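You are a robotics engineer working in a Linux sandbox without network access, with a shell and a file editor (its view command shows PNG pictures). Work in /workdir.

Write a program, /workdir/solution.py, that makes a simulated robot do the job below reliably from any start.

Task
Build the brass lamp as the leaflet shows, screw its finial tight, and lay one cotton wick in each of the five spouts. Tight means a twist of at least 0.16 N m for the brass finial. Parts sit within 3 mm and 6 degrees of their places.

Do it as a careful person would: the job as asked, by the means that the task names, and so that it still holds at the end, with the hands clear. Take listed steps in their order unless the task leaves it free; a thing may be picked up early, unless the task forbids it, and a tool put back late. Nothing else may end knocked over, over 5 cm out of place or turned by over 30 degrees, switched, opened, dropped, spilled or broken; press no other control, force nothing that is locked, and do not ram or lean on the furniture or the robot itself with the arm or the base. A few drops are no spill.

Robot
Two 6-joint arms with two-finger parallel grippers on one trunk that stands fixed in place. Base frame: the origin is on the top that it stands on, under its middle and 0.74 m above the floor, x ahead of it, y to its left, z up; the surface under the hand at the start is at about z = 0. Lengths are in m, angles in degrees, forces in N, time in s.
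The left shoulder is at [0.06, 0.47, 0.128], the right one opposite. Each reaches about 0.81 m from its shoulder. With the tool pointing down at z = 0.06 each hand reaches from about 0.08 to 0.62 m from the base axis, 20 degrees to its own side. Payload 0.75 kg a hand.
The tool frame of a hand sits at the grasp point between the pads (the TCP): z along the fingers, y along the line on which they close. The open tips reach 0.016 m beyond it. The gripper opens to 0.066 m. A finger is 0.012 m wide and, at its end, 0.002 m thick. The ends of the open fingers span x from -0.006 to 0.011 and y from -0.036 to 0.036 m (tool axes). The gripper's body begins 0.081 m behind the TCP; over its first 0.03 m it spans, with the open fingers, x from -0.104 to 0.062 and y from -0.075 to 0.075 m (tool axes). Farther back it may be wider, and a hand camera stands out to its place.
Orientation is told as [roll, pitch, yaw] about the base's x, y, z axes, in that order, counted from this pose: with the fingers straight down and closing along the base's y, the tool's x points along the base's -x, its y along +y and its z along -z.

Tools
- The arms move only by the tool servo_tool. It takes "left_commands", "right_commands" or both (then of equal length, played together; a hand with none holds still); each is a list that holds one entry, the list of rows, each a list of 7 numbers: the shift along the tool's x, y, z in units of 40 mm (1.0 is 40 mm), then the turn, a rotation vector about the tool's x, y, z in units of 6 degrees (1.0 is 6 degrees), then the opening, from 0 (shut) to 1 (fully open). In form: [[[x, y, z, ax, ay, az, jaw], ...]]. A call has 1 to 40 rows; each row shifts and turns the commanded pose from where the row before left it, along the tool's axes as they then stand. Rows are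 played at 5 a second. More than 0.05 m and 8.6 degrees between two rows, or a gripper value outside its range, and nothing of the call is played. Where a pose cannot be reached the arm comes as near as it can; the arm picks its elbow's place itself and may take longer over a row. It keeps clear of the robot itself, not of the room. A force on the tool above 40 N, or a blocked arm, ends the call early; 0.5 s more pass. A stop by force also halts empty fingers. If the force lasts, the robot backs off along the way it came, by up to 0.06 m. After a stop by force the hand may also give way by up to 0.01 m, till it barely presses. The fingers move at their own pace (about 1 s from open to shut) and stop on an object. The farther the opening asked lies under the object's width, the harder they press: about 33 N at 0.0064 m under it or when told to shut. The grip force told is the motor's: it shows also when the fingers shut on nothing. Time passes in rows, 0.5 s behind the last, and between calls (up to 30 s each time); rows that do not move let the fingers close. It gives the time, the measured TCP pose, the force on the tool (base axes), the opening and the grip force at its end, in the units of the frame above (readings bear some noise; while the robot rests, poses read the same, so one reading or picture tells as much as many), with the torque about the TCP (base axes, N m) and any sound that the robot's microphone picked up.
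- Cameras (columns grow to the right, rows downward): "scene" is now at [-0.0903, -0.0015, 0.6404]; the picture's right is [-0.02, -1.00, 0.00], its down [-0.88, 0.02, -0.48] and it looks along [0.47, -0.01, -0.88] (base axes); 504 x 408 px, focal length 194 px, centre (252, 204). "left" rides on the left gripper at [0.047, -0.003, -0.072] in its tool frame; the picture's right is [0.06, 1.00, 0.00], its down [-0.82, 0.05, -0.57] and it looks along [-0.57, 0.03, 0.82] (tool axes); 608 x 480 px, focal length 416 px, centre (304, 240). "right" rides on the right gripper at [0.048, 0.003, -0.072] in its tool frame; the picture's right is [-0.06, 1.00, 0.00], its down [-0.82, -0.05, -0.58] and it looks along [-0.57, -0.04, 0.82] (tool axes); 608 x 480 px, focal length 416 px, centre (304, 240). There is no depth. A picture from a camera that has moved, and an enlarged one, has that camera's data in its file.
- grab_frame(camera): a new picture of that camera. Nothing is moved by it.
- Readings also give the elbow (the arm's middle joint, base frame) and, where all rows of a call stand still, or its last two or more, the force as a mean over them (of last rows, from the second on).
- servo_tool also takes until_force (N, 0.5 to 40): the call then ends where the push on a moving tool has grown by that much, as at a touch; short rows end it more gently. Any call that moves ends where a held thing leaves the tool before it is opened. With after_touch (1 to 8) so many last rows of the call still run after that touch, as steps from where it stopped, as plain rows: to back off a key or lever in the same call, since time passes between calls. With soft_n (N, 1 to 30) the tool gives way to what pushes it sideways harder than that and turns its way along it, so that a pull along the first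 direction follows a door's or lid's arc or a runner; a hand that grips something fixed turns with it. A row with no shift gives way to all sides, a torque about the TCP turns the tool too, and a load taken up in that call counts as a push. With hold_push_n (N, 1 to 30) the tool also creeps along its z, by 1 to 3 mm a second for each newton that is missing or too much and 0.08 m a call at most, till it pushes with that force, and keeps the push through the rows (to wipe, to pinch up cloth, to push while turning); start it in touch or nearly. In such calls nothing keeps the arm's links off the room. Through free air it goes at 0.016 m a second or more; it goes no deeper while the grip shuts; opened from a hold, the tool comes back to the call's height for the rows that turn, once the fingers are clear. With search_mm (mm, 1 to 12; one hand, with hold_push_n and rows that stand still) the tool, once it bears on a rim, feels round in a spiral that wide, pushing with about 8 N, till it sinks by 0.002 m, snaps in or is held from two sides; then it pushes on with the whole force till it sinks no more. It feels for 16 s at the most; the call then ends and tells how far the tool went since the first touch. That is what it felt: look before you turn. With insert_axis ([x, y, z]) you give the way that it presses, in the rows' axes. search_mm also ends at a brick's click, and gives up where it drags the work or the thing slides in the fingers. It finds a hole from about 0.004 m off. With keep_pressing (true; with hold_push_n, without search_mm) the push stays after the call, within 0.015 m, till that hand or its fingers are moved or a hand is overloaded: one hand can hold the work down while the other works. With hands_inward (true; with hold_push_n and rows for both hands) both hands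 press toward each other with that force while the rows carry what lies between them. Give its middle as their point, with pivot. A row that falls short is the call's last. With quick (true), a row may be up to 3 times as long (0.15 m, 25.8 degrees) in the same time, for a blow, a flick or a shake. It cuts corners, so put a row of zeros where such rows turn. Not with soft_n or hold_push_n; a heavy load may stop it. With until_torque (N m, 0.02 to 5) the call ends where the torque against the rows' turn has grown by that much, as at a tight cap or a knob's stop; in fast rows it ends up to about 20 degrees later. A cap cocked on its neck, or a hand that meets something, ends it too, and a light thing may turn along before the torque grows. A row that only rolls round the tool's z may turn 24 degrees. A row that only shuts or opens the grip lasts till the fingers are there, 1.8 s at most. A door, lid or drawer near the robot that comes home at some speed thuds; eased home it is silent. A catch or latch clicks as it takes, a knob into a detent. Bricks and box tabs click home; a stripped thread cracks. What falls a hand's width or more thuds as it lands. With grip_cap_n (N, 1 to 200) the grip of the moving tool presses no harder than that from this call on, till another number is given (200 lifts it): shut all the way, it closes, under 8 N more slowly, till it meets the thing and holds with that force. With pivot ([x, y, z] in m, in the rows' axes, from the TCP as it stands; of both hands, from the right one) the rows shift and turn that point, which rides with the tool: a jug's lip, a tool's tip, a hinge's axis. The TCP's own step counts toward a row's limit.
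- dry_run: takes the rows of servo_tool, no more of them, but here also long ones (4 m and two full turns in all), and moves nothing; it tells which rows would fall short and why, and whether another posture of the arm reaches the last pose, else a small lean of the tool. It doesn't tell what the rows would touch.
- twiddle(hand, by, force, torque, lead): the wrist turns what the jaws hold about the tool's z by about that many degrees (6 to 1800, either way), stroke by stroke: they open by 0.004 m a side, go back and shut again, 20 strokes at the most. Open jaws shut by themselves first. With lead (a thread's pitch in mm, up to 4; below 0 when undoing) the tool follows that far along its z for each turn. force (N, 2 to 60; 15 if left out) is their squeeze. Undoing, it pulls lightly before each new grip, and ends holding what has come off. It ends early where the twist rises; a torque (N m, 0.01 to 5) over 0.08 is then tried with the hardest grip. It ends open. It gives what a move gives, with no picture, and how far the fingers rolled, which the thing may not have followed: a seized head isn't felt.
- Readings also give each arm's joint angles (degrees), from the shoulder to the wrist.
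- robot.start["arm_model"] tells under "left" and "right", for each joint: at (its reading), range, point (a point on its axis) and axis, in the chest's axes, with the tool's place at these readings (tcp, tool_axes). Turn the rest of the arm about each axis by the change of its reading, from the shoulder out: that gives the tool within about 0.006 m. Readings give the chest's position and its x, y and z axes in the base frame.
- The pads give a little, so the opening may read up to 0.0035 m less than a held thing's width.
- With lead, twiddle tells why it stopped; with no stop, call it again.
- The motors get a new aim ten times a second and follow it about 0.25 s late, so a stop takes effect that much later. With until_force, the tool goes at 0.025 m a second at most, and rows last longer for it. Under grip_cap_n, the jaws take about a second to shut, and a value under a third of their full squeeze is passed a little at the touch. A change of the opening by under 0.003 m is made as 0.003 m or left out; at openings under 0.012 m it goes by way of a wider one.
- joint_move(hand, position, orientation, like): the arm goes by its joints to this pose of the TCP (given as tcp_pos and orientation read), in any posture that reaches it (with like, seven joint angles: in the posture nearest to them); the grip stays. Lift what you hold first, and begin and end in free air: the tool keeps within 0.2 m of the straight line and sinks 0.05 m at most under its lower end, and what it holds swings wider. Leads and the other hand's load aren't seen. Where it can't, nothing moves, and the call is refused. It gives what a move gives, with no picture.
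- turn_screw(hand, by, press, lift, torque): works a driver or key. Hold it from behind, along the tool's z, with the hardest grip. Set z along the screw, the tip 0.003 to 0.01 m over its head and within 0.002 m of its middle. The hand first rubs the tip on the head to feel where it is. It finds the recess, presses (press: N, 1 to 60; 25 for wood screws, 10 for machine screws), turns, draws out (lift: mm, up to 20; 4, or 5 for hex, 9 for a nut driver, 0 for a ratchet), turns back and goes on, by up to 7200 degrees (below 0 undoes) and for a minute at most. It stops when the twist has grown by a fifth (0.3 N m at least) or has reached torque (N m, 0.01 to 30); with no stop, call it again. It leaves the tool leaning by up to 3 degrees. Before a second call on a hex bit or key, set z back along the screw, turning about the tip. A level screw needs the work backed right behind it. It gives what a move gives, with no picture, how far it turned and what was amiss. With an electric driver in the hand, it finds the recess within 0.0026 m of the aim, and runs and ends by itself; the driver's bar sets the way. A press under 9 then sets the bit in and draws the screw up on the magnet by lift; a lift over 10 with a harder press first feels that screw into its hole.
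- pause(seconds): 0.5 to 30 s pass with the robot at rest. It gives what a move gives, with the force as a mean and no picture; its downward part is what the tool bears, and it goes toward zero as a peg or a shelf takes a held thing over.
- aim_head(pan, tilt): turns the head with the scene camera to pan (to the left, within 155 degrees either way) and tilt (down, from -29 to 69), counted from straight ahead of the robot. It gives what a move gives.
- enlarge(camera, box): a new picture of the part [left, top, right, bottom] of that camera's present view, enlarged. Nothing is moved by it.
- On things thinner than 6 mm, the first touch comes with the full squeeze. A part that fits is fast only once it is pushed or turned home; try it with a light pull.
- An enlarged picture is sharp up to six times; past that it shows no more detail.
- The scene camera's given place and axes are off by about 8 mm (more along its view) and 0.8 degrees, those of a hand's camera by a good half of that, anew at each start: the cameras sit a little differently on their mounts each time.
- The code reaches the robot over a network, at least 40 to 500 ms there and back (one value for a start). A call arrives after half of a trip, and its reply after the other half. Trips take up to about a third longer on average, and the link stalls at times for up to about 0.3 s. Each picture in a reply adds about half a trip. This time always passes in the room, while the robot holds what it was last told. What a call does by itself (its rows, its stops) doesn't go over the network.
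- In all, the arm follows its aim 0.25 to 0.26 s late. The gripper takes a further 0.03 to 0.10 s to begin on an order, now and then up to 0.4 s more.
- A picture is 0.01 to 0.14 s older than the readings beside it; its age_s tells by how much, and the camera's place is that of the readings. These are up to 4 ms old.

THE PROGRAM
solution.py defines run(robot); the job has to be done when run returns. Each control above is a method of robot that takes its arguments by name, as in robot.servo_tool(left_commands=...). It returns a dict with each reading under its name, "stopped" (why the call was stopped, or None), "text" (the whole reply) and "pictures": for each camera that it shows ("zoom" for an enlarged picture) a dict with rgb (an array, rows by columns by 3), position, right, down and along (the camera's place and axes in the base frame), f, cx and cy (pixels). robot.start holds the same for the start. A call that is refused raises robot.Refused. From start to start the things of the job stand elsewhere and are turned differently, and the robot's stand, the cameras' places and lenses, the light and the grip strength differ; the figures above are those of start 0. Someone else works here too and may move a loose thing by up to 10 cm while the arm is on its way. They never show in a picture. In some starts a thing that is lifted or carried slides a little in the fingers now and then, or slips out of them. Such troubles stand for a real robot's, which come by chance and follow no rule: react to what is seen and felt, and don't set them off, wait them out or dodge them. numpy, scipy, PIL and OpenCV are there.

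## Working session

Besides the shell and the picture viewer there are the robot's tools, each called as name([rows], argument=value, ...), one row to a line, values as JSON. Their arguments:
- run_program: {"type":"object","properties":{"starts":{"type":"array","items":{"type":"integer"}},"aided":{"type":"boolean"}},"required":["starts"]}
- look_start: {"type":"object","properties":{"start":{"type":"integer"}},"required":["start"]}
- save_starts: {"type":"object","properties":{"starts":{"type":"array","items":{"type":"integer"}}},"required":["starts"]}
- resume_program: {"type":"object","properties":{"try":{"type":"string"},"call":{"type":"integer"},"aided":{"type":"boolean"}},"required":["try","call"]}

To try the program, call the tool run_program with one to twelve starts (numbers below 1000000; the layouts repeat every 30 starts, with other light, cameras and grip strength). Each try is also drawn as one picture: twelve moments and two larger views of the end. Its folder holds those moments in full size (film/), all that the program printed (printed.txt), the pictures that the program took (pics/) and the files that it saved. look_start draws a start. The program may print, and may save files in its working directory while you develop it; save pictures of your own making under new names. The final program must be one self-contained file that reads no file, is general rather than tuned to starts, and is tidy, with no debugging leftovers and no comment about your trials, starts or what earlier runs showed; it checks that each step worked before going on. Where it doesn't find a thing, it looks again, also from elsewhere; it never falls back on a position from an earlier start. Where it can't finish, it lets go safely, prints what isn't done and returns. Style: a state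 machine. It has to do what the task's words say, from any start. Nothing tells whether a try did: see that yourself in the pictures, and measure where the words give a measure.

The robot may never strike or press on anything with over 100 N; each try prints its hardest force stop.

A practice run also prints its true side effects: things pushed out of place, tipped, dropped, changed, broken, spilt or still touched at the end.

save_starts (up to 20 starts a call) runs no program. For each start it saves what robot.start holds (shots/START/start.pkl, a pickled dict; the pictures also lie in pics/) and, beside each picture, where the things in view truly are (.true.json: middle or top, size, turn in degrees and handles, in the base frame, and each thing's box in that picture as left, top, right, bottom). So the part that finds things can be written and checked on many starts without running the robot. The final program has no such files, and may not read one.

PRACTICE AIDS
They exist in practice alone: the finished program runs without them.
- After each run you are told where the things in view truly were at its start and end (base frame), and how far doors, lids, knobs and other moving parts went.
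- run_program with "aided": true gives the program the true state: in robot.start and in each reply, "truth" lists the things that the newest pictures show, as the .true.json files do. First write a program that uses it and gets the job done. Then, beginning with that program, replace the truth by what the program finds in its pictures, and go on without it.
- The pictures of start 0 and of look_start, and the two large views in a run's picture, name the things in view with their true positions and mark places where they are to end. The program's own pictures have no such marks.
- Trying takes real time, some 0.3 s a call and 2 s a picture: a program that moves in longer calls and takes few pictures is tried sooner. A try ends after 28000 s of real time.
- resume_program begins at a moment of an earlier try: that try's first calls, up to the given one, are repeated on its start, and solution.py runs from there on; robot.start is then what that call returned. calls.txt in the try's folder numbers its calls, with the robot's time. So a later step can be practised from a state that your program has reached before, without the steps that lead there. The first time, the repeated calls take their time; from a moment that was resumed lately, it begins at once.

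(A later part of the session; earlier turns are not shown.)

```bash
cd /workdir; echo "--13"; sed -n 226,322p runs/016_start13/printed.txt | grep -v "   wick \[" | cut -c1-190; echo "--18"; sed -n 118,160p runs/016_start18/printed.txt | grep -v "   wick \["| cut -c1-190
```

```text
--13
[246   501]   down to -29.0 [-0.41 -0.61 -0.58] [4.5, 12.8, 0.7]
[247   503]   down to -40.0 [-0.22  0.16  1.02] [3.1, 12.6, 1.6]
[250   506] seated 0.68 85 [1.02 0.76 0.45]
[250   506] STATE choose
[250   506] plan top sleeve thread left 2.39 tilt 120.00 goal [ 0. -0. 19.] [-93.  16. 118.  42.  48.  55.] [-77.  20.  83.  60.  76. -96.]
[250   506] STATE pick
[252   515] close look 0.00 [-0.02  0.02  0.13] [0. 0. 0.]
Setback: the top sleeve isn't seen where it was
[252   515] STATE recover
[254   519] STATE survey
[259   530] foot again 0.74 63 [-0.08 -0.72 -0.09]
[259   530]    foot [333.82  26.9   28.  ] 0.00 0.00
[259   530]    finial [206.75  17.1   23.59] 90.44 0.80
[259   530] STATE calibrate_arms
[259   530] STATE choose
[259   530] STATE search
[263   539] STATE choose
[263   539] plan top sleeve thread left 3.27 tilt 120.00 goal [ 0. -0. 19.] [-70.  27.  99. -41.  60. -53.] [-77.  20.  83.  60.  76. -96.]
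[263   539] STATE pick
[265   545] close look 0.90 [-0.15  0.02 -0.84] [ 0.05 -0.41  0.32]
[267   550]      settle [ 0.53 -0.23  0.01]
[268   551] closed 21.70 23.00 28.00
[270   553] in hand 0.88 0.88 44 [ 0.26 -0.02  0.08] [-0.05  0.25  0.08] 21.70
[270   553] STATE thread
[272   560] in hand 0.85 0.85 44 [0.42 0.02 0.05] [-0.01  0.05  0.02] 21.70
Setback: the left arm can't go straight there
[272   560] STATE recover
[273   562] STATE put_back
[277   576] STATE recover
[280   581] STATE survey
[284   590] foot again 0.74 63 [ 0.01  0.01 -0.09]
[284   590]    foot [333.84  26.9   28.  ] 0.00 0.00
[284   590]    finial [206.75  17.1   23.59] 90.44 0.80
[284   590] STATE calibrate_arms
[284   590] STATE choose
[284   590] STATE search
[288   598] STATE choose
[288   598] plan top sleeve thread right 3.59 tilt 120.00 goal [ 0. -0. 19.] [74. 49. 60. 26. 94. 67.] [ 79.  31.  66. -59.  79.  91.]
[288   598] STATE pick
[291   621] close look 0.91 [-0.63 -0.1   1.03] [ 0.02 -0.2   0.01]
[293   625]      settle [ 1.26 -1.73  0.17]
[294   627]      settle [-0.29  0.28  1.16]
[295   628] closed 21.70 23.00 28.00
[297   630] in hand 0.92 0.92 41 [ 0.22  0.31 -0.8 ] [-0.02  0.24  0.04] 21.70
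[297   630] STATE thread
[298   637]    TEXT servo_tool ['stopped in row 11 (right hand): the held thing left the tool; the commanded pose is now the measured one']
Setback: the right arm was stopped: stopped in row 11 (right hand): the held thing left the tool; the commanded pose is now the measured one
[298   637] STATE recover
[302   642] STATE survey
[307   648] foot again 0.74 63 [ 0.   -0.   -0.09]
[307   648]    foot [333.84  26.9   28.  ] 0.00 0.00
[307   648]    finial [206.79  17.1   23.6 ] 90.44 0.80
[307   648] STATE calibrate_arms
[307   648] STATE choose
[307   648] STATE search
[311   657] STATE choose
[311   657] plan top sleeve thread right 1.67 tilt 30.00 goal [0. 0. 1.] [  74.   35.   85.   33.   73. -118.] [ 53.  27.  57.  24.  76. -48.]
[311   657] STATE pick
[313   668] close look 0.94 [ 1.76 -0.66  0.72] [-0.11  0.24  1.07]
[315   673]      settle [-1.02 -0.89 -0.38]
[316   674] closed 21.10 23.00 27.50
[318   676] in hand 0.83 0.83 77 [ 0.31  0.52 -0.64] [ 0.1  -0.04 -0.06] 21.10
[318   676] STATE thread
[320   682] in hand 0.74 0.74 77 [ 1.42 -0.12 -0.36] [-0.08  0.02  0.05] 21.10
[321   684]      settle [-0.81  0.21 -1.12]
[322   684]   sight right sup 0.75 n 77 rod 2.20 0.232 miss -2.72 (model -0.49) lean 0.3 (0.3) dz -0.0 [0.99 0.15]
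[324   690]   sight left sup 0.55 n 57 rod -0.40 0.228 miss 1.74 (model 1.84) lean -0.3 (-0.4) dz 0.0 [-0.13 -0.99]
[324   690] aligned [ 1.96 -0.89  0.  ] (array([-0.71,  0.7 ,  0.  ]), 0.0002927911621253092) lean [0.2  0.32]
[325   692]      settle [-0.67  0.3  -2.68]
[326   693]      settle [-0.43  0.44  0.83]
[327   695]   down to -6.5 [ 0.71 -0.62  6.52] [6.5, 11.4, 5.9]
[328   699]   wiggled [-1.17  0.18 -3.31] from 0.0
[329   699] in hand 0.74 0.74 77 [ 1.48 -0.57 -0.56] [-0.12  0.02  0.07] 21.10
[330   702]   down to -17.5 [-1.21  0.04  5.6 ] [6.9, 8.7, 7.0]
[331   705]   wiggled [ -0.87   0.28 -15.16] from -11.9
[332   707]   down to -28.0 [-0.57  0.38  2.74] [6.9, 9.4, 2.2]
[335   711] seated 0.44 86 [-0.19 -0.25 -0.18]
[335   711] STATE choose
[335   711] plan finial set_down left 3.45 tilt 55.00 goal [ -94.1   150.57 -206.  ] [-62.  18. 113. -55.  32. 100.] [-83.  27. 106.  41.  88.  37.]
[335   711] STATE pick
[337   724] close look 0.72 [0.77 1.46 0.07] [ 0.29 -0.15  0.29]
[339   729]      settle [-1.    0.12  0.35]
--18
[130   270]   down to -100.0 [-0.    0.46 -1.44] [0.1, -0.7, 1.6]
[131   272]   down to -125.0 [ 0.05  0.45 -0.49] [-0.5, 1.4, 3.2]
[132   274]   down to -141.0 [0.06 0.69 0.19] [-1.8, 3.9, 2.9]
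[135   277] seated 0.61 100 [ 1.06  0.2  -0.33]
[135   277] STATE choose
[135   277] plan small collar thread left 0.77 tilt 35.00 goal [0. 0. 1.] [-41.  20. 110. -38.  67. 128.] [-57.  31.  67. -24.  54.  41.]
[135   277] STATE pick
[137   284] close look 1.06 [0.17 0.92 0.9 ] [-0.23  0.42 -0.41]
[139   288]      settle [-0.4   0.23 -0.72]
[140   290] closed 38.40 40.00 32.50
[142   292] in hand 0.93 0.93 100 [-0.45  0.04  0.13] [ 0.17  0.36 -0.12] 38.40
[142   292] STATE thread
[143   295]    TEXT servo_tool ['stopped in row 6 (left hand): the held thing left the tool; the commanded pose is now the measured one']
Setback: the left arm was stopped: stopped in row 6 (left hand): the held thing left the tool; the commanded pose is now the measured one
[143   295] STATE recover
[147   300] STATE survey
[152   307] foot again 0.70 62 [ 0.22 -0.84 -0.1 ]
[152   307]    foot [309.54 -67.11  28.  ] 0.00 0.00
[152   307]    oil dish [ 336.5  -246.92   24.42] 0.54 1.00
[152   307]    flared piece [112.12 -41.6   16.95] 65.66 1.05
[152   307]    small collar [273.22 101.28  17.52] 0.15 0.99
[152   307]    top sleeve [189.41 -66.73  20.84] 0.11 0.98
[152   307]    stem bead [168.71 183.54  22.  ] 0.06 0.97
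[152   307]    finial [ 132.15 -156.4    18.45] 90.46 0.75
[152   307] STATE calibrate_arms
[152   307] STATE choose
[152   307] plan small collar thread left 0.66 tilt 35.00 goal [0. 0. 1.] [ -72.   33.   87.   32.   77. -126.] [-68.  30.  68.  19.  53. -38.]
[152   307] STATE pick
[154   316] close look 1.05 [-2.35 -0.45  1.08] [ 0.22 -0.45  0.42]
[156   320]      settle [-0.29  0.49 -1.14]
[157   321] closed 37.40 40.00 32.40
[159   323] in hand 0.89 0.89 95 [-0.56 -0.25  0.82] [ 0.03  0.22 -0.02] 37.40
[159   323] STATE thread
[161   329] in hand 0.85 0.85 95 [-0.22 -0.61 -0.05] [-0.06  0.28  0.04] 37.40
[162   331]      settle [ 0.43  0.26 -0.02]
[163   331]   sight left sup 0.80 n 94 rod -0.80 0.258 miss 0.60 (model -0.21) lean -0.2 (-0.1) dz -0.0 [-0.65 -0.76]
[165   335]   sight right sup 0.85 n 61 rod 0.00 0.240 miss 0.83 (model -0.16) lean 0.1 (0.3) dz -0.2 [ 0.93 -0.38]
[165   335] aligned [-2.3   1.19  0.  ] (array([-0.24,  0.97,  0.  ]), 0.00029968918755879896) lean [ 0.12 -0.07]
```

```bash
cd /workdir; wc -l src/*.py; cat src/a_base.py src/b_picture.py
```

```text
   151 src/a_base.py
   226 src/b_picture.py
   308 src/c_arm.py
   236 src/d_shapes.py
   190 src/e_world.py
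   200 src/f_find.py
   314 src/g_plan.py
   135 src/h_rig.py
   766 src/i_job.py
  2526 total
"""Builds the brass lamp: stem pieces, oil dish, sleeve, finial and five wicks.

The work board defines the frame in which everything is planned. Each arm calibrates
itself against the board's edges and its own fingers, parts are located by fitting their
outlines to pictures, and a state machine (class Job) runs and checks the leaflet's steps.
Lengths are in metres and angles in radians unless a name says otherwise.
"""
import math
from dataclasses import dataclass

import cv2
import numpy as np
from scipy import ndimage
from scipy.optimize import least_squares
from scipy.sparse.csgraph import dijkstra

MM = 0.001
DEG = math.pi / 180
X, Y, UP = np.eye(3)


class Setback(Exception):
    """A step did not work out; the state machine looks again and retries."""


class Stopped(Setback):
    """The robot has ended a move early."""


# ---------------------------------------------------------------------------- geometry

def norm(v):
    return np.linalg.norm(v, axis=-1)


def unit(v):
    v = np.asarray(v, float)
    return v / np.maximum(norm(v), 1e-12)[..., None]


def flat(v):
    return np.asarray(v, float) * [1, 1, 0]


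def wrap(angle):
    return (angle + math.pi) % (2 * math.pi) - math.pi


def heading(angle):
    return np.stack([np.cos(angle), np.sin(angle), np.zeros_like(angle, float)], -1)


def angle_between(a, b):
    return np.arccos(np.clip(np.sum(unit(a) * unit(b), -1), -1, 1))


def rotation(vector):
    """Rotation matrices for rotation vectors."""
    vector = np.asarray(vector, float)
    angle = norm(vector)[..., None, None]
    k = np.cross(np.eye(3), unit(vector)[..., None, :])
    return np.eye(3) + np.sin(angle) * k + (1 - np.cos(angle)) * k @ k


def turn(axis, angle):
    return rotation(np.multiply.outer(angle, axis))


def rotation_vector(R):
    """Inverse of rotation(), for angles short of a half turn."""
    skew = np.stack([R[..., 2, 1] - R[..., 1, 2], R[..., 0, 2] - R[..., 2, 0],
                     R[..., 1, 0] - R[..., 0, 1]], -1) / 2
    cosine = (np.trace(R, axis1=-2, axis2=-1) - 1) / 2
    return unit(skew) * np.arctan2(norm(skew), cosine)[..., None]


def swing(a, b):
    """The shortest rotation that takes direction a to direction b."""
    axis = np.cross(a, b)
    if norm(axis) < 1e-9:
        axis = np.cross(a, X if abs(a[0]) < 0.9 else Y)
    return rotation(unit(axis) * angle_between(a, b))


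@dataclass
class Pose:
    """A position and an orientation, or stacks of them."""
    p: np.ndarray
    R: np.ndarray

    def __matmul__(self, other):
        return Pose(self.p + (self.R @ other.p[..., None])[..., 0], self.R @ other.R)

    def __getitem__(self, index):
        return Pose(self.p[index], self.R[index])

    @property
    def axis(self):
        return self.R[..., 2]

    def inverse(self):
        back = np.swapaxes(self.R, -1, -2)
        return Pose(-(back @ self.p[..., None])[..., 0], back)

    def apply(self, points):
        return points @ np.swapaxes(self.R, -1, -2) + self.p[..., None, :]

    def at(self, point):
        return self.p + self.R @ np.asarray(point, float)

    def shifted(self, shift):
        return Pose(self.p + shift, self.R)

    def nudged(self, twist):
        """Shifted by twist[:3] and turned about its own origin by twist[3:]."""
        return Pose(self.p + twist[..., :3], rotation(twist[..., 3:]) @ self.R)

    def minus(self, other):
        """The twist that nudges other onto this pose."""
        spin = rotation_vector(self.R @ np.swapaxes(other.R, -1, -2))
        return np.concatenate([self.p - other.p, spin], -1)

    def flattened(self):
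        """As a plain list of poses, whatever the shape of the stack."""
        shape = np.broadcast_shapes(self.p.shape[:-1], self.R.shape[:-2])
        return Pose(np.broadcast_to(self.p, shape + (3,)).reshape(-1, 3),
                    np.broadcast_to(self.R, shape + (3, 3)).reshape(-1, 3, 3))

    @staticmethod
    def stack(poses):
        return Pose(np.array([pose.p for pose in poses]), np.array([pose.R for pose in poses]))

    @staticmethod
    def upright(point, yaw=0.0):
        return Pose(point + np.zeros(np.shape(yaw) + (3,)), turn(UP, yaw))

    @staticmethod
    def along(point, axis):
        return Pose(np.asarray(point, float),
                    turn(UP, math.atan2(axis[1], axis[0])) @ turn(Y, angle_between(axis, UP)))


ORIGIN = Pose(np.zeros(3), np.eye(3))
FINGERS_DOWN = np.diag([-1.0, 1.0, -1.0])


def tool_axes(yaw, tilt=0.0):
    """Fingers down, then swung by tilt to point toward the heading yaw."""
    return turn(UP, yaw) @ turn(Y, -np.asarray(tilt)) @ FINGERS_DOWN


# ---------------------------------------------------------------------------- pictures

def ramp(value, low, high):
    return np.clip((value - low) / (high - low), 0, 1)


def redness(rgb):
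    return np.log((rgb[..., 0] + 6) / (rgb[..., 1] + 6))


def yellowness(rgb):
    return np.log((rgb[..., 1] + 6) / (rgb[..., 2] + 6))


def is_brass(rgb):
    return ramp(yellowness(rgb), 0.3, 0.5)


def is_board(rgb):
    return ramp(redness(rgb), 0.26, 0.38) * ramp(yellowness(rgb), 0.45, 0.33)


def is_pale(rgb):
    return (ramp(rgb[..., 1], 45, 70) * ramp(redness(rgb), 0.3, 0.2)
            * ramp(yellowness(rgb), 0.5, 0.38))


def board_edge(inner, outer):
    return is_board(inner) * is_pale(outer)


def finger_edge(inner, outer):
    inner, outer = inner.max(-1), outer.max(-1)
    return ramp(inner, 75, 55) * ramp(outer - inner, 15, 35)


def brass_edge(inner, outer):
    return (0.1 + 0.9 * is_brass(inner)) * (1 - 0.85 * is_brass(outer))


def stacked_edge(inner, outer):
    """The edge of a brass part that may have other brass behind it."""
    return (0.1 + 0.9 * is_brass(inner)) * (1 - 0.5 * is_brass(outer))


def hole_edge(inner, outer):
    return ramp(outer[..., 1] / (inner[..., 1] + 4), 1.2, 1.8) * ramp(yellowness(outer), 0.1, 0.3)


class Picture:
    """An image with its lens data and the camera's pose (axes: right, down, along)."""

    def __init__(self, data):
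        self.rgb = cv2.GaussianBlur(np.asarray(data["rgb"], np.float32), (0, 0), 0.7)
        self.size = np.array(self.rgb.shape[1::-1])
        self.f = data["f"]
        self.centre = np.array([data["cx"], data["cy"]]) - 0.5
        u, _, v = np.linalg.svd(np.column_stack([data["right"], data["down"], data["along"]]))
        self.told = Pose(np.array(data["position"], float), u @ v)
        self.pose = self.told

    def local(self, points):
        return (points - self.pose.p) @ self.pose.R

    def project(self, points):
        c = self.local(points)
        return self.centre + self.f * c[..., :2] / np.maximum(c[..., 2:], 1e-3)

    def ray(self, pixels):
        xy = (np.asarray(pixels, float) - self.centre) / self.f
        return unit(np.concatenate([xy, np.ones_like(xy[..., :1])], -1)) @ self.pose.R.T

    def on_level(self, pixels, z):
        """Where the rays through these pixels meet the height z."""
        ray = self.ray(pixels)
        return self.pose.p + ray * (z - self.pose.p[2]) / np.minimum(ray[..., 2:], -1e-3)

    def shows(self, points, margin=3):
        pixels = self.project(points)
        return np.all((pixels > margin) & (pixels < self.size - 1 - margin), -1)

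    def scale(self, point):
        """Pixels per metre at that point."""
        return self.f / max(self.local(point)[2], 0.01)

    def sample(self, pixels):
        grid = np.asarray(pixels, np.float32)
        grid = grid.reshape(len(grid), -1, 2)
        colours = cv2.remap(self.rgb, grid[..., 0], grid[..., 1], cv2.INTER_LINEAR,
                            borderMode=cv2.BORDER_REPLICATE)
        return colours.reshape(np.shape(pixels)[:-1] + (3,))

    def across(self, points, normals):
        """Image directions across an outline, and pixels gained that way per metre moved."""
        c = self.local(points)
        direction = unit((normals @ self.pose.R)[:, :2])
        lean = -np.sum(direction * c[:, :2], -1, keepdims=True) / c[:, 2:]
        return direction, self.f / c[:, 2:] * np.hstack([direction, lean]) @ self.pose.R.T

    def edges(self, points, normals, judge, reach):
        """Offsets (pixels, outward) of the best colour step near each outline point."""
        steps = np.arange(-math.ceil(reach) - 3, math.ceil(reach) + 3.1, 0.5)
        direction, _ = self.across(points, normals)
        pixels = self.project(points)[:, None] + direction[:, None] * steps[:, None]
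        strip = self.sample(pixels)
        logs = np.log(strip + 12)
        score = (np.minimum(norm(logs[:, 8:-4] - logs[:, 4:-8]), 1.5)
                 * judge(strip[:, 1:-11], strip[:, 11:-1])
                 * np.all((pixels[:, 6:-6] > 3) & (pixels[:, 6:-6] < self.size - 4), -1))
        best = np.argmax(score * (1 - 0.4 * (steps[6:-6] / (reach + 1)) ** 2), 1)
        rows = np.arange(len(points))[:, None]
        window = best[:, None] + np.arange(1, 12)
        colours = strip[rows, window]
        slope = np.sum(np.diff(colours, axis=1) * unit(colours[:, 8] - colours[:, 2])[:, None], -1)
        slope = np.maximum(slope - 0.35 * slope.max(1, keepdims=True), 1e-6)
        offset = np.sum(slope * (steps[window[:, :-1]] + 0.25), 1) / slope.sum(1)
        return offset, ramp(score[rows[:, 0], best], 0.06, 0.25)


def sight_normals(eye, points, tangents, outward):
    """Outward normals of the planes through the eye and each piece of an edge."""
    normals = unit(np.cross(points - eye, tangents))
    return normals * np.sign(np.sum(normals * outward, -1, keepdims=True) + 1e-12)


@dataclass
class Fit:
    """A fitted pose, with the information that the pictures gave and how well they agree."""
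    pose: Pose
    information: np.ndarray
    pull: np.ndarray
    support: float
    count: int


def fit_outline(outline, pictures, pose, prior, reaches, anchor=None, trust=40):
    """Moves a model until its outline lies on the pictures' edges.

    outline(picture, pose) yields (points, normals, judge) groups. prior is a 6x6
    information matrix that ties the pose to anchor. reaches are the search widths, in
    pixels, of the successive rounds. A group counts as at most trust independent points.
    """
    anchor = anchor or pose
    for reach in reaches:
        slopes, offsets, weights, found = [np.zeros((0, 6))], [[]], [[]], [[]]
        for picture in pictures:
            for points, normals, judge in outline(picture, pose):
                seen = picture.shows(points)
                if seen.any():
                    points, normals = points[seen], normals[seen]
                    offset, strength = picture.edges(points, normals, judge, reach)
                    gain = picture.across(points, normals)[1]
                    slopes.append(np.hstack([gain, np.cross(points - pose.p, gain)]))
                    offsets.append(offset)
                    weights.append(strength * min(1, trust / len(points)) / 0.7 ** 2)
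                    found.append(strength)
        slopes, offsets, weights, found = map(np.concatenate, (slopes, offsets, weights, found))
        drift, step = anchor.minus(pose), np.zeros(6)
        for width in np.geomspace(reach, max(0.8, reach / 5), 5):
            agreed = weights / (1 + ((offsets - slopes @ step) / width) ** 2) ** 2
            information = slopes.T @ (agreed[:, None] * slopes)
            step = np.linalg.solve(information + prior,
                                   slopes.T @ (agreed * offsets) + prior @ drift)
        pose = pose.nudged(step)
    misses = offsets - slopes @ step
    close = found * ramp(np.abs(misses), 2.2, 1.0)
    return Fit(pose, information, slopes.T @ (agreed * misses),
               float(close.sum() / max(len(close), 1)), len(close))


def spread(shift, tilt):
    """A prior with these standard deviations of position and orientation."""
    return np.diag(np.concatenate([np.ones(3) / shift, np.ones(3) / tilt]) ** 2)


# ---------------------------------------------------------------------------- the board

BOARD_HALF = np.array([0.14, 0.29])
BOARD_TOP, BOARD_ROUNDING = 0.012, 0.0035
RAIL_TOP, RAIL_OFFSET, RAIL_HALF = 0.02, 0.017, np.array([0.003, 0.09, 0.02])


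def board_outline(picture, board):
    eye = board.inverse().at(picture.pose.p)
    for side in (X, -X, Y, -Y):
        along = np.cross(UP, side)
        depth, length = abs(side[:2] @ BOARD_HALF), abs(along[:2] @ BOARD_HALF)
        height = BOARD_ROUNDING if eye @ side > depth else BOARD_TOP - BOARD_ROUNDING
        points = (side * (depth - BOARD_ROUNDING) + UP * height
                  + np.outer(np.arange(-length + 0.01, length - 0.005, 0.006), along))
        points = points[unit(eye - points)[:, 2] > 0.36]
        normals = sight_normals(eye, points, along, side)
        yield board.apply(points + BOARD_ROUNDING * normals), normals @ board.R.T, board_edge


def find_board(picture):
    """The board's pose from the largest red area, or None."""
    red = ndimage.binary_opening(is_board(picture.rgb) > 0.5)
    rows, columns = np.nonzero(red)
    points = picture.on_level(np.column_stack([columns, rows]), BOARD_TOP)
    red[rows, columns] = norm(points - [0.3, 0, 0]) < 0.55
    labels, count = ndimage.label(red)
    if count == 0:
        return None
    rows, columns = np.nonzero(labels == np.argmax(np.bincount(labels.ravel())[1:]) + 1)
    points = picture.on_level(np.column_stack([columns, rows]), BOARD_TOP)[:, :2]
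    middle, sides, angle = cv2.minAreaRect(points.astype(np.float32))
    if np.abs(np.sort(sides) - 2 * BOARD_HALF).max() > 0.06:
        return None
    angle = angle * DEG + (math.pi / 2 if sides[0] > sides[1] else 0)
    return Pose.upright([*middle, 0], wrap(2 * angle) / 2)


def sight_board(picture, board, doubt, reaches):
    """Fits the board in a picture; doubt is that of the camera's place and direction."""
    about_camera = Pose(picture.pose.p, np.eye(3))
    offset = about_camera.inverse() @ board
    return fit_outline(lambda picture, pose: board_outline(picture, pose @ offset), [picture],
                       about_camera, spread(*doubt), reaches, trust=12)


def corrected_camera(picture, fit):
    """The camera pose at which the fitted model would be where it truly is."""
    return Pose(picture.pose.p, np.eye(3)) @ fit.pose.inverse() @ picture.pose
```

```bash
cd /workdir; cat src/c_arm.py
```

```text
# ---------------------------------------------------------------------------- the arms

FULL_OPENING = 0.066
FINGERTIP = np.array([3.1, 0, 16]) * MM
# Corners of a finger as the hand camera sees it, in tool axes with y from the pad outward.
FINGER = np.array([[15.9, 17.6, -20], [8.4, 0.9, 17.3], [7.5, 0.1, 15.9], [-1.3, 0.1, 16],
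                   [-13.7, 3.5, -20]]) * MM


class Linkage:
    """An arm's nominal kinematics. Joints: waist, shoulder, elbow, forearm, wrist, hand."""

    def __init__(self, model, chest):
        joints = [0, 1, 3, 4, 5, 6]
        at = np.radians(model["at"])[joints]
        points = np.array(model["point"])[joints] + chest
        axes = np.array(model["axis"])[joints]
        self.shoulder, elbow, wrist = points[1], points[2], points[4]
        self.lengths = norm(np.diff([self.shoulder, elbow, wrist, model["tcp"] + chest], axis=0))
        self.signs = np.sign([axes[0] @ UP, 1, 1, axes[3] @ (wrist - elbow), 1,
                              axes[5] @ model["tool_axes"][2]])
        upper = elbow - self.shoulder
        self.crank = math.atan2(upper @ heading(at[0] * self.signs[0]), upper[2]) - at[1]
        self.limits = np.sort(np.radians(model["range"])[joints] * self.signs[:, None], 1)
        self.limits[2] = self.crank + 4 * DEG, min(159 * DEG, self.limits[2, 1])
        self.limits[4, 0] = 7 * DEG

    def chain(self, q):
        """The elbow, the wrist, the tool's pose and the forearm's and wrist's axes."""
        waist = turn(UP, q[..., 0])
        elbow = self.shoulder + self.lengths[0] * (waist @ turn(Y, q[..., 1] + self.crank))[..., 2]
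        forearm = waist @ turn(Y, q[..., 1] + q[..., 2]) @ turn(UP, q[..., 3])
        wrist = elbow + self.lengths[1] * forearm[..., 2]
        R = forearm @ turn(Y, q[..., 4]) @ turn(UP, q[..., 5])
        return elbow, wrist, Pose(wrist + self.lengths[2] * R[..., 2], R), forearm

    def forward(self, q):
        return self.chain(q)[2]

    def inverse(self, pose):
        """Joint angles with the elbow up; not a number where the pose is out of reach."""
        a, b, c = self.lengths
        reach = pose.p - c * pose.axis - self.shoulder
        waist = np.arctan2(reach[..., 1], reach[..., 0])
        span = np.where(norm(reach) < a + b + 1 * MM, np.minimum(norm(reach), a + b - 1e-9), np.nan)
        lean = np.arctan2(norm(reach[..., :2]), reach[..., 2])
        with np.errstate(invalid="ignore"):
            upper = lean - np.arccos((a * a + span * span - b * b) / (2 * a * span))
            fore = lean + np.arccos((b * b + span * span - a * a) / (2 * b * span))
        R = turn(Y, -fore) @ turn(UP, -waist) @ pose.R
        shoulder = upper - self.crank
        return np.stack([waist, shoulder, fore - shoulder, np.arctan2(R[..., 1, 2], R[..., 0, 2]),
                         np.arccos(np.clip(R[..., 2, 2], -1, 1)),
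                         np.arctan2(R[..., 2, 1], -R[..., 2, 0])], -1)

    def allows(self, q, margin=1 * DEG):
        """Within the joints' ranges, and clear of folding up and of a straight elbow or wrist."""
        return np.all((q > self.limits[:, 0] + margin) & (q < self.limits[:, 1] - margin), -1)

    def weight_torques(self, q, load):
        """The torque of the links' weight and a load (kg) about each joint."""
        elbow, wrist, tool, forearm = self.chain(q)
        lumps = ((elbow, 0.8), (wrist, 0.95), (tool.p, 0.33 + load))
        side = heading(q[..., 0] + math.pi / 2)
        joints = ((self.shoulder, side), (elbow, side), (wrist, forearm[..., 2]),
                  (wrist, forearm[..., 1]))
        torques = np.zeros(np.shape(q))
        for joint, (point, axis) in enumerate(joints, 1):
            for place, mass in lumps:
                if joint == 1 or place is not elbow:
                    torques[..., joint] += np.sum(np.cross(place - point, -9.8 * mass * UP) * axis, -1)
        return torques


class Calibration:
    """Joint offsets and the true places of an arm's base and camera, from sightings."""
    DOUBT = np.concatenate([np.array([1.0, 0.5, 0.5, 2.5, 2.0, 1.2]) * DEG,
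                            [0.012, 0.012, 0.0015], np.array([0.35, 0.35, 1.0]) * DEG,
                            [0.005, 0.004, 0.005], np.array([0.5, 0.5, 0.7]) * DEG])

    def __init__(self, linkage, mount):
        self.linkage, self.told_mount = linkage, mount
        self.sightings, self.finger_sightings = [], []
        self.set(np.zeros(18))

    def set(self, values):
        self.values, self.offsets = values, values[:6]
        pivot = Pose(self.linkage.shoulder, np.eye(3))
        self.base = pivot.nudged(values[6:12]) @ pivot.inverse()
        self.mount = self.told_mount.nudged(values[12:])

    def tool(self, q):
        return self.base @ self.linkage.forward(q + self.offsets)

    def joints(self, pose):
        return self.linkage.inverse(self.base.inverse() @ pose) - self.offsets

    def camera(self, q):
        return self.tool(q) @ self.mount

    @staticmethod
    def sighting(picture, fit):
        """The camera pose that a fit found, and weights for departures from it."""
        values, vectors = np.linalg.eigh(fit.information + np.eye(6))
        root = np.sqrt(np.maximum(values, 1))
        pose = corrected_camera(picture, fit)
        return pose.p, pose.R, root[:, None] * vectors.T, vectors.T @ fit.pull / root

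    def add_board(self, q, picture, fit):
        self.sightings.append((q, *self.sighting(picture, fit)))

    def add_fingers(self, picture, fit):
        self.finger_sightings.append(self.sighting(picture, fit))

    def solve(self):
        """Refits the values; returns each board sighting's misfit in standard deviations."""
        boards = [np.array(column) for column in zip(*self.sightings)]
        fingers = [np.array(column) for column in zip(*self.finger_sightings)]

        def misfit(camera, p, R, weights, pull):
            return (weights @ camera.minus(Pose(p, R))[..., None])[..., 0] + pull

        def residuals(scaled):
            self.set(scaled * self.DOUBT)
            parts = [scaled]
            if fingers:
                parts.append(misfit(self.mount, *fingers).ravel() / math.sqrt(len(fingers[0])))
            if boards:
                parts.append(misfit(self.camera(boards[0]), *boards[1:]).ravel())
            return np.concatenate(parts)

        result = least_squares(residuals, self.values / self.DOUBT, loss="soft_l1", f_scale=2,
                               max_nfev=25, ftol=1e-4)
        self.set(result.x * self.DOUBT)
        return norm(misfit(self.camera(boards[0]), *boards[1:])) if boards else np.zeros(0)


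def finger_outline(picture, tool, width):
    eye = tool.inverse().at(picture.pose.p)
    for side in (-1, 1):
        corners = (FINGER + [0, width / 2, 0]) * [1, side, 1]
        for a, b, outward in ((0, 1, X + side * Y), (2, 3, UP - side * Y), (3, 4, -X - side * Y)):
            along = corners[b] - corners[a]
            points = corners[a] + np.outer(np.linspace(0.12, 0.88, 6 if a == 2 else 14), along)
            yield tool.apply(points), sight_normals(eye, points, along, outward) @ tool.R.T, finger_edge


class Arm:
    """One arm, driven joint by joint so that sag and friction can be allowed for.

    A joint rests anywhere in a band about its command. The band's two ends are predicted
    from the weight on the joint; the command itself is tracked from call to call.
    """
    SAG = np.array([0, 0.19, 0.12, 0.95, 0.42, 0]) * DEG
    DRAG = np.array([0, 0.09, 0, 0, 0, 0]) * DEG
    STICK = np.array([0.13, 0.53, 0.41, 0.08, 0.18, 0.14]) * DEG

    def __init__(self, robot, name):
        self.robot, self.name = robot, name
        start = robot.start
        self.linkage = Linkage(start["arm_model"][name], np.array(start["chest position"]))
        self.side = np.sign(self.linkage.shoulder[1])
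        self.held = None
        self.calibrated = self.parking = False
        self.bias = np.zeros(3)  # where this arm finds the rod, less where the head sees it
        self.shunned = []  # postures that have given trouble
        self.read(start)
        self.jaw = self.width
        self.lose_track()
        self.calibration = Calibration(
            self.linkage, self.told.inverse() @ Picture(start["pictures"][name]).told)

    def read(self, reply):
        roll, pitch, yaw = np.radians(reply[self.name + "_orientation"])
        self.told = Pose(np.array(reply[self.name + "_tcp_pos"], float),
                         turn(UP, yaw) @ turn(Y, pitch) @ turn(X, roll) @ FINGERS_DOWN)
        self.q = self.linkage.inverse(self.told)
        self.width = reply[self.name + "_width"]
        self.reply = reply

    @property
    def pose(self):
        return self.calibration.tool(self.q)

    @property
    def load_pose(self):
        return self.pose @ self.held.pose

    def joints(self, pose):
        return self.calibration.joints(pose)

    def band(self, q):
        """Joint angle minus command for a joint that last moved up, and down."""
        torque = self.linkage.weight_torques(q, self.held.shape.mass if self.held else 0.0)
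        friction = self.STICK + self.DRAG * np.abs(torque)
        return self.SAG * torque - friction, self.SAG * torque + friction

    def lose_track(self):
        """Guesses the command after a call that has changed it in its own way."""
        self.command, self.tracked = self.q - np.mean(self.band(self.q), 0), False

    def jump(self, q):
        """Goes there by joint_move, after which the command is known exactly."""
        self.command = q - np.mean(self.band(q), 0)
        goal = self.linkage.forward(self.command)
        R = goal.R @ FINGERS_DOWN
        angles = math.atan2(R[2, 1], R[2, 2]), -math.asin(R[2, 0]), math.atan2(R[1, 0], R[0, 0])
        self.read(self.robot.joint_move(
            hand=self.name, position=goal.p.tolist(), orientation=np.degrees(angles).tolist(),
            like=np.degrees(np.insert(q * self.linkage.signs, 2, 0)).tolist()))
        self.tracked = True

    def commands_for(self, path):
        """Joint commands that lead the joints from where they are along this path."""
        low, high = self.band(path)
        lag, before, commands = self.q - self.command, self.q, []
        for q, up, down in zip(path, low, high):
            moving = ramp(np.abs(q - before), 0.01 * DEG, 0.04 * DEG)
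            lag = lag + moving * (np.where(q > before, up, down) - lag)
            commands.append(q - lag)
            before = q
        return np.array(commands)

    def rows_for(self, commands, quick):
        """servo_tool rows for these commands."""
        commands = np.vstack([self.command, commands])
        while True:
            poses = self.linkage.forward(commands)
            steps = poses[:-1].inverse() @ poses[1:]
            spins = rotation_vector(steps.R)
            long = np.nonzero((norm(steps.p) > 0.049) | (norm(spins) > (25 if quick else 8.5) * DEG))[0]
            if len(long) == 0:
                break
            commands = np.insert(commands, long + 1, (commands[long] + commands[long + 1]) / 2, 0)
        jaw = np.full((len(spins), 1), np.clip(self.jaw / FULL_OPENING, 0, 1))
        return np.hstack([steps.p / 0.04, spins / (6 * DEG), jaw])

    def learn(self, before, commands):
        """Corrects the tracked command by where the joints have stopped after these commands."""
        expected = before
        for command, low, high in zip(commands, *self.band(commands)):
            expected = np.clip(expected, command + low, command + high)
        self.command = self.command + 0.35 * np.clip(self.q - expected, -2 * DEG, 2 * DEG)

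    def timed(self, waypoints, speed=0.04):
        """One set of joint angles per row along the waypoints, easing in and out."""
        corners = np.vstack([self.q, waypoints])
        shares = np.linspace(0, 1, 9)[1:, None, None]
        dense = corners[:-1] + shares * np.diff(corners, axis=0)
        dense = np.vstack([self.q, dense.swapaxes(0, 1).reshape(-1, 6)])
        poses = self.linkage.forward(dense)
        steps = poses[1:].minus(poses[:-1])
        rows = np.maximum(norm(steps[:, :3]) / speed, norm(steps[:, 3:]) / (7 * DEG))
        rows = np.maximum(rows, np.abs(np.diff(dense, axis=0)).max(1) / (10 * DEG))
        done = np.concatenate([[0], np.cumsum(rows + 1e-9)])
        count = math.ceil(done[-1] + (1.2 if speed * done[-1] > 0.012 else 0))
        pace = np.minimum(np.minimum(np.arange(count) + 0.7, count - np.arange(count) - 0.55), 1.4)
        marks = np.cumsum(pace) / pace.sum() * done[-1]
        return np.column_stack([np.interp(marks, done, column) for column in dense.T])

    def send(self, rows, **options):
        reply = self.robot.servo_tool(**{self.name + "_commands": [np.asarray(rows).tolist()]}, **options)
        self.read(reply)
        if reply["stopped"]:
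            self.lose_track()
            raise Stopped(f"the {self.name} arm was stopped: {reply['stopped']}")

    def follow(self, path, still=0, touching=False, **options):
        """Plays one set of joint angles per row, then some rows that stand still."""
        if not self.linkage.allows(path, 0).all() or np.abs(np.diff(path, axis=0)).max(initial=0) > 1:
            raise Setback(f"the {self.name} arm can't follow that path")
        before, commands = self.q, self.commands_for(path)
        rows = self.rows_for(np.vstack([commands] + [commands[-1]] * still), options.get("quick"))
        for first in range(0, len(rows), 40):
            self.send(rows[first:first + 40], **options)
        self.command = commands[-1]
        keep(kind="move", arm=self.name, before=before, path=path, q=self.q, command=self.command, held=self.held and self.held.shape.name, still=still, learning=not touching, force=self.reply[self.name + "_contact_force"])  # dev
        if not touching:
            self.learn(before, commands)

    def line(self, start, goal):
        """Joint angles along a straight line of the tool."""
        twist = goal.minus(start)
        count = 1 + int(max(norm(twist[:3]) / 0.008, norm(twist[3:]) / (4 * DEG)))
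        twists = np.outer(np.arange(1, count + 1) / count, twist)
        path = self.joints(start.nudged(twists))
        if not self.linkage.allows(path).all():
            raise Setback(f"the {self.name} arm can't go straight there")
        return path

    def glide(self, goal, speed=0.012, still=0, touching=False):
        """Moves the tool straight to the goal; speed is the distance per row."""
        self.follow(self.timed(self.line(self.pose, goal), speed), still, touching)

    def settle(self, goal, tolerance, point=FINGERTIP, tries=5):
        """Glides there and corrects till a point of the tool is close enough; returns its miss."""
        for _ in range(tries):
            self.glide(goal, speed=0.008, still=2)
            miss = self.pose.at(point) - goal.at(point)
            log("     settle", miss / MM)  # dev
            if norm(miss / tolerance) < 1:
                break
        return norm(miss)

    def set_jaw(self, width, rows=1, **options):
        self.jaw = width
        self.send([[0.0] * 6 + [float(np.clip(width / FULL_OPENING, 0, 1))]] * rows, **options)
```

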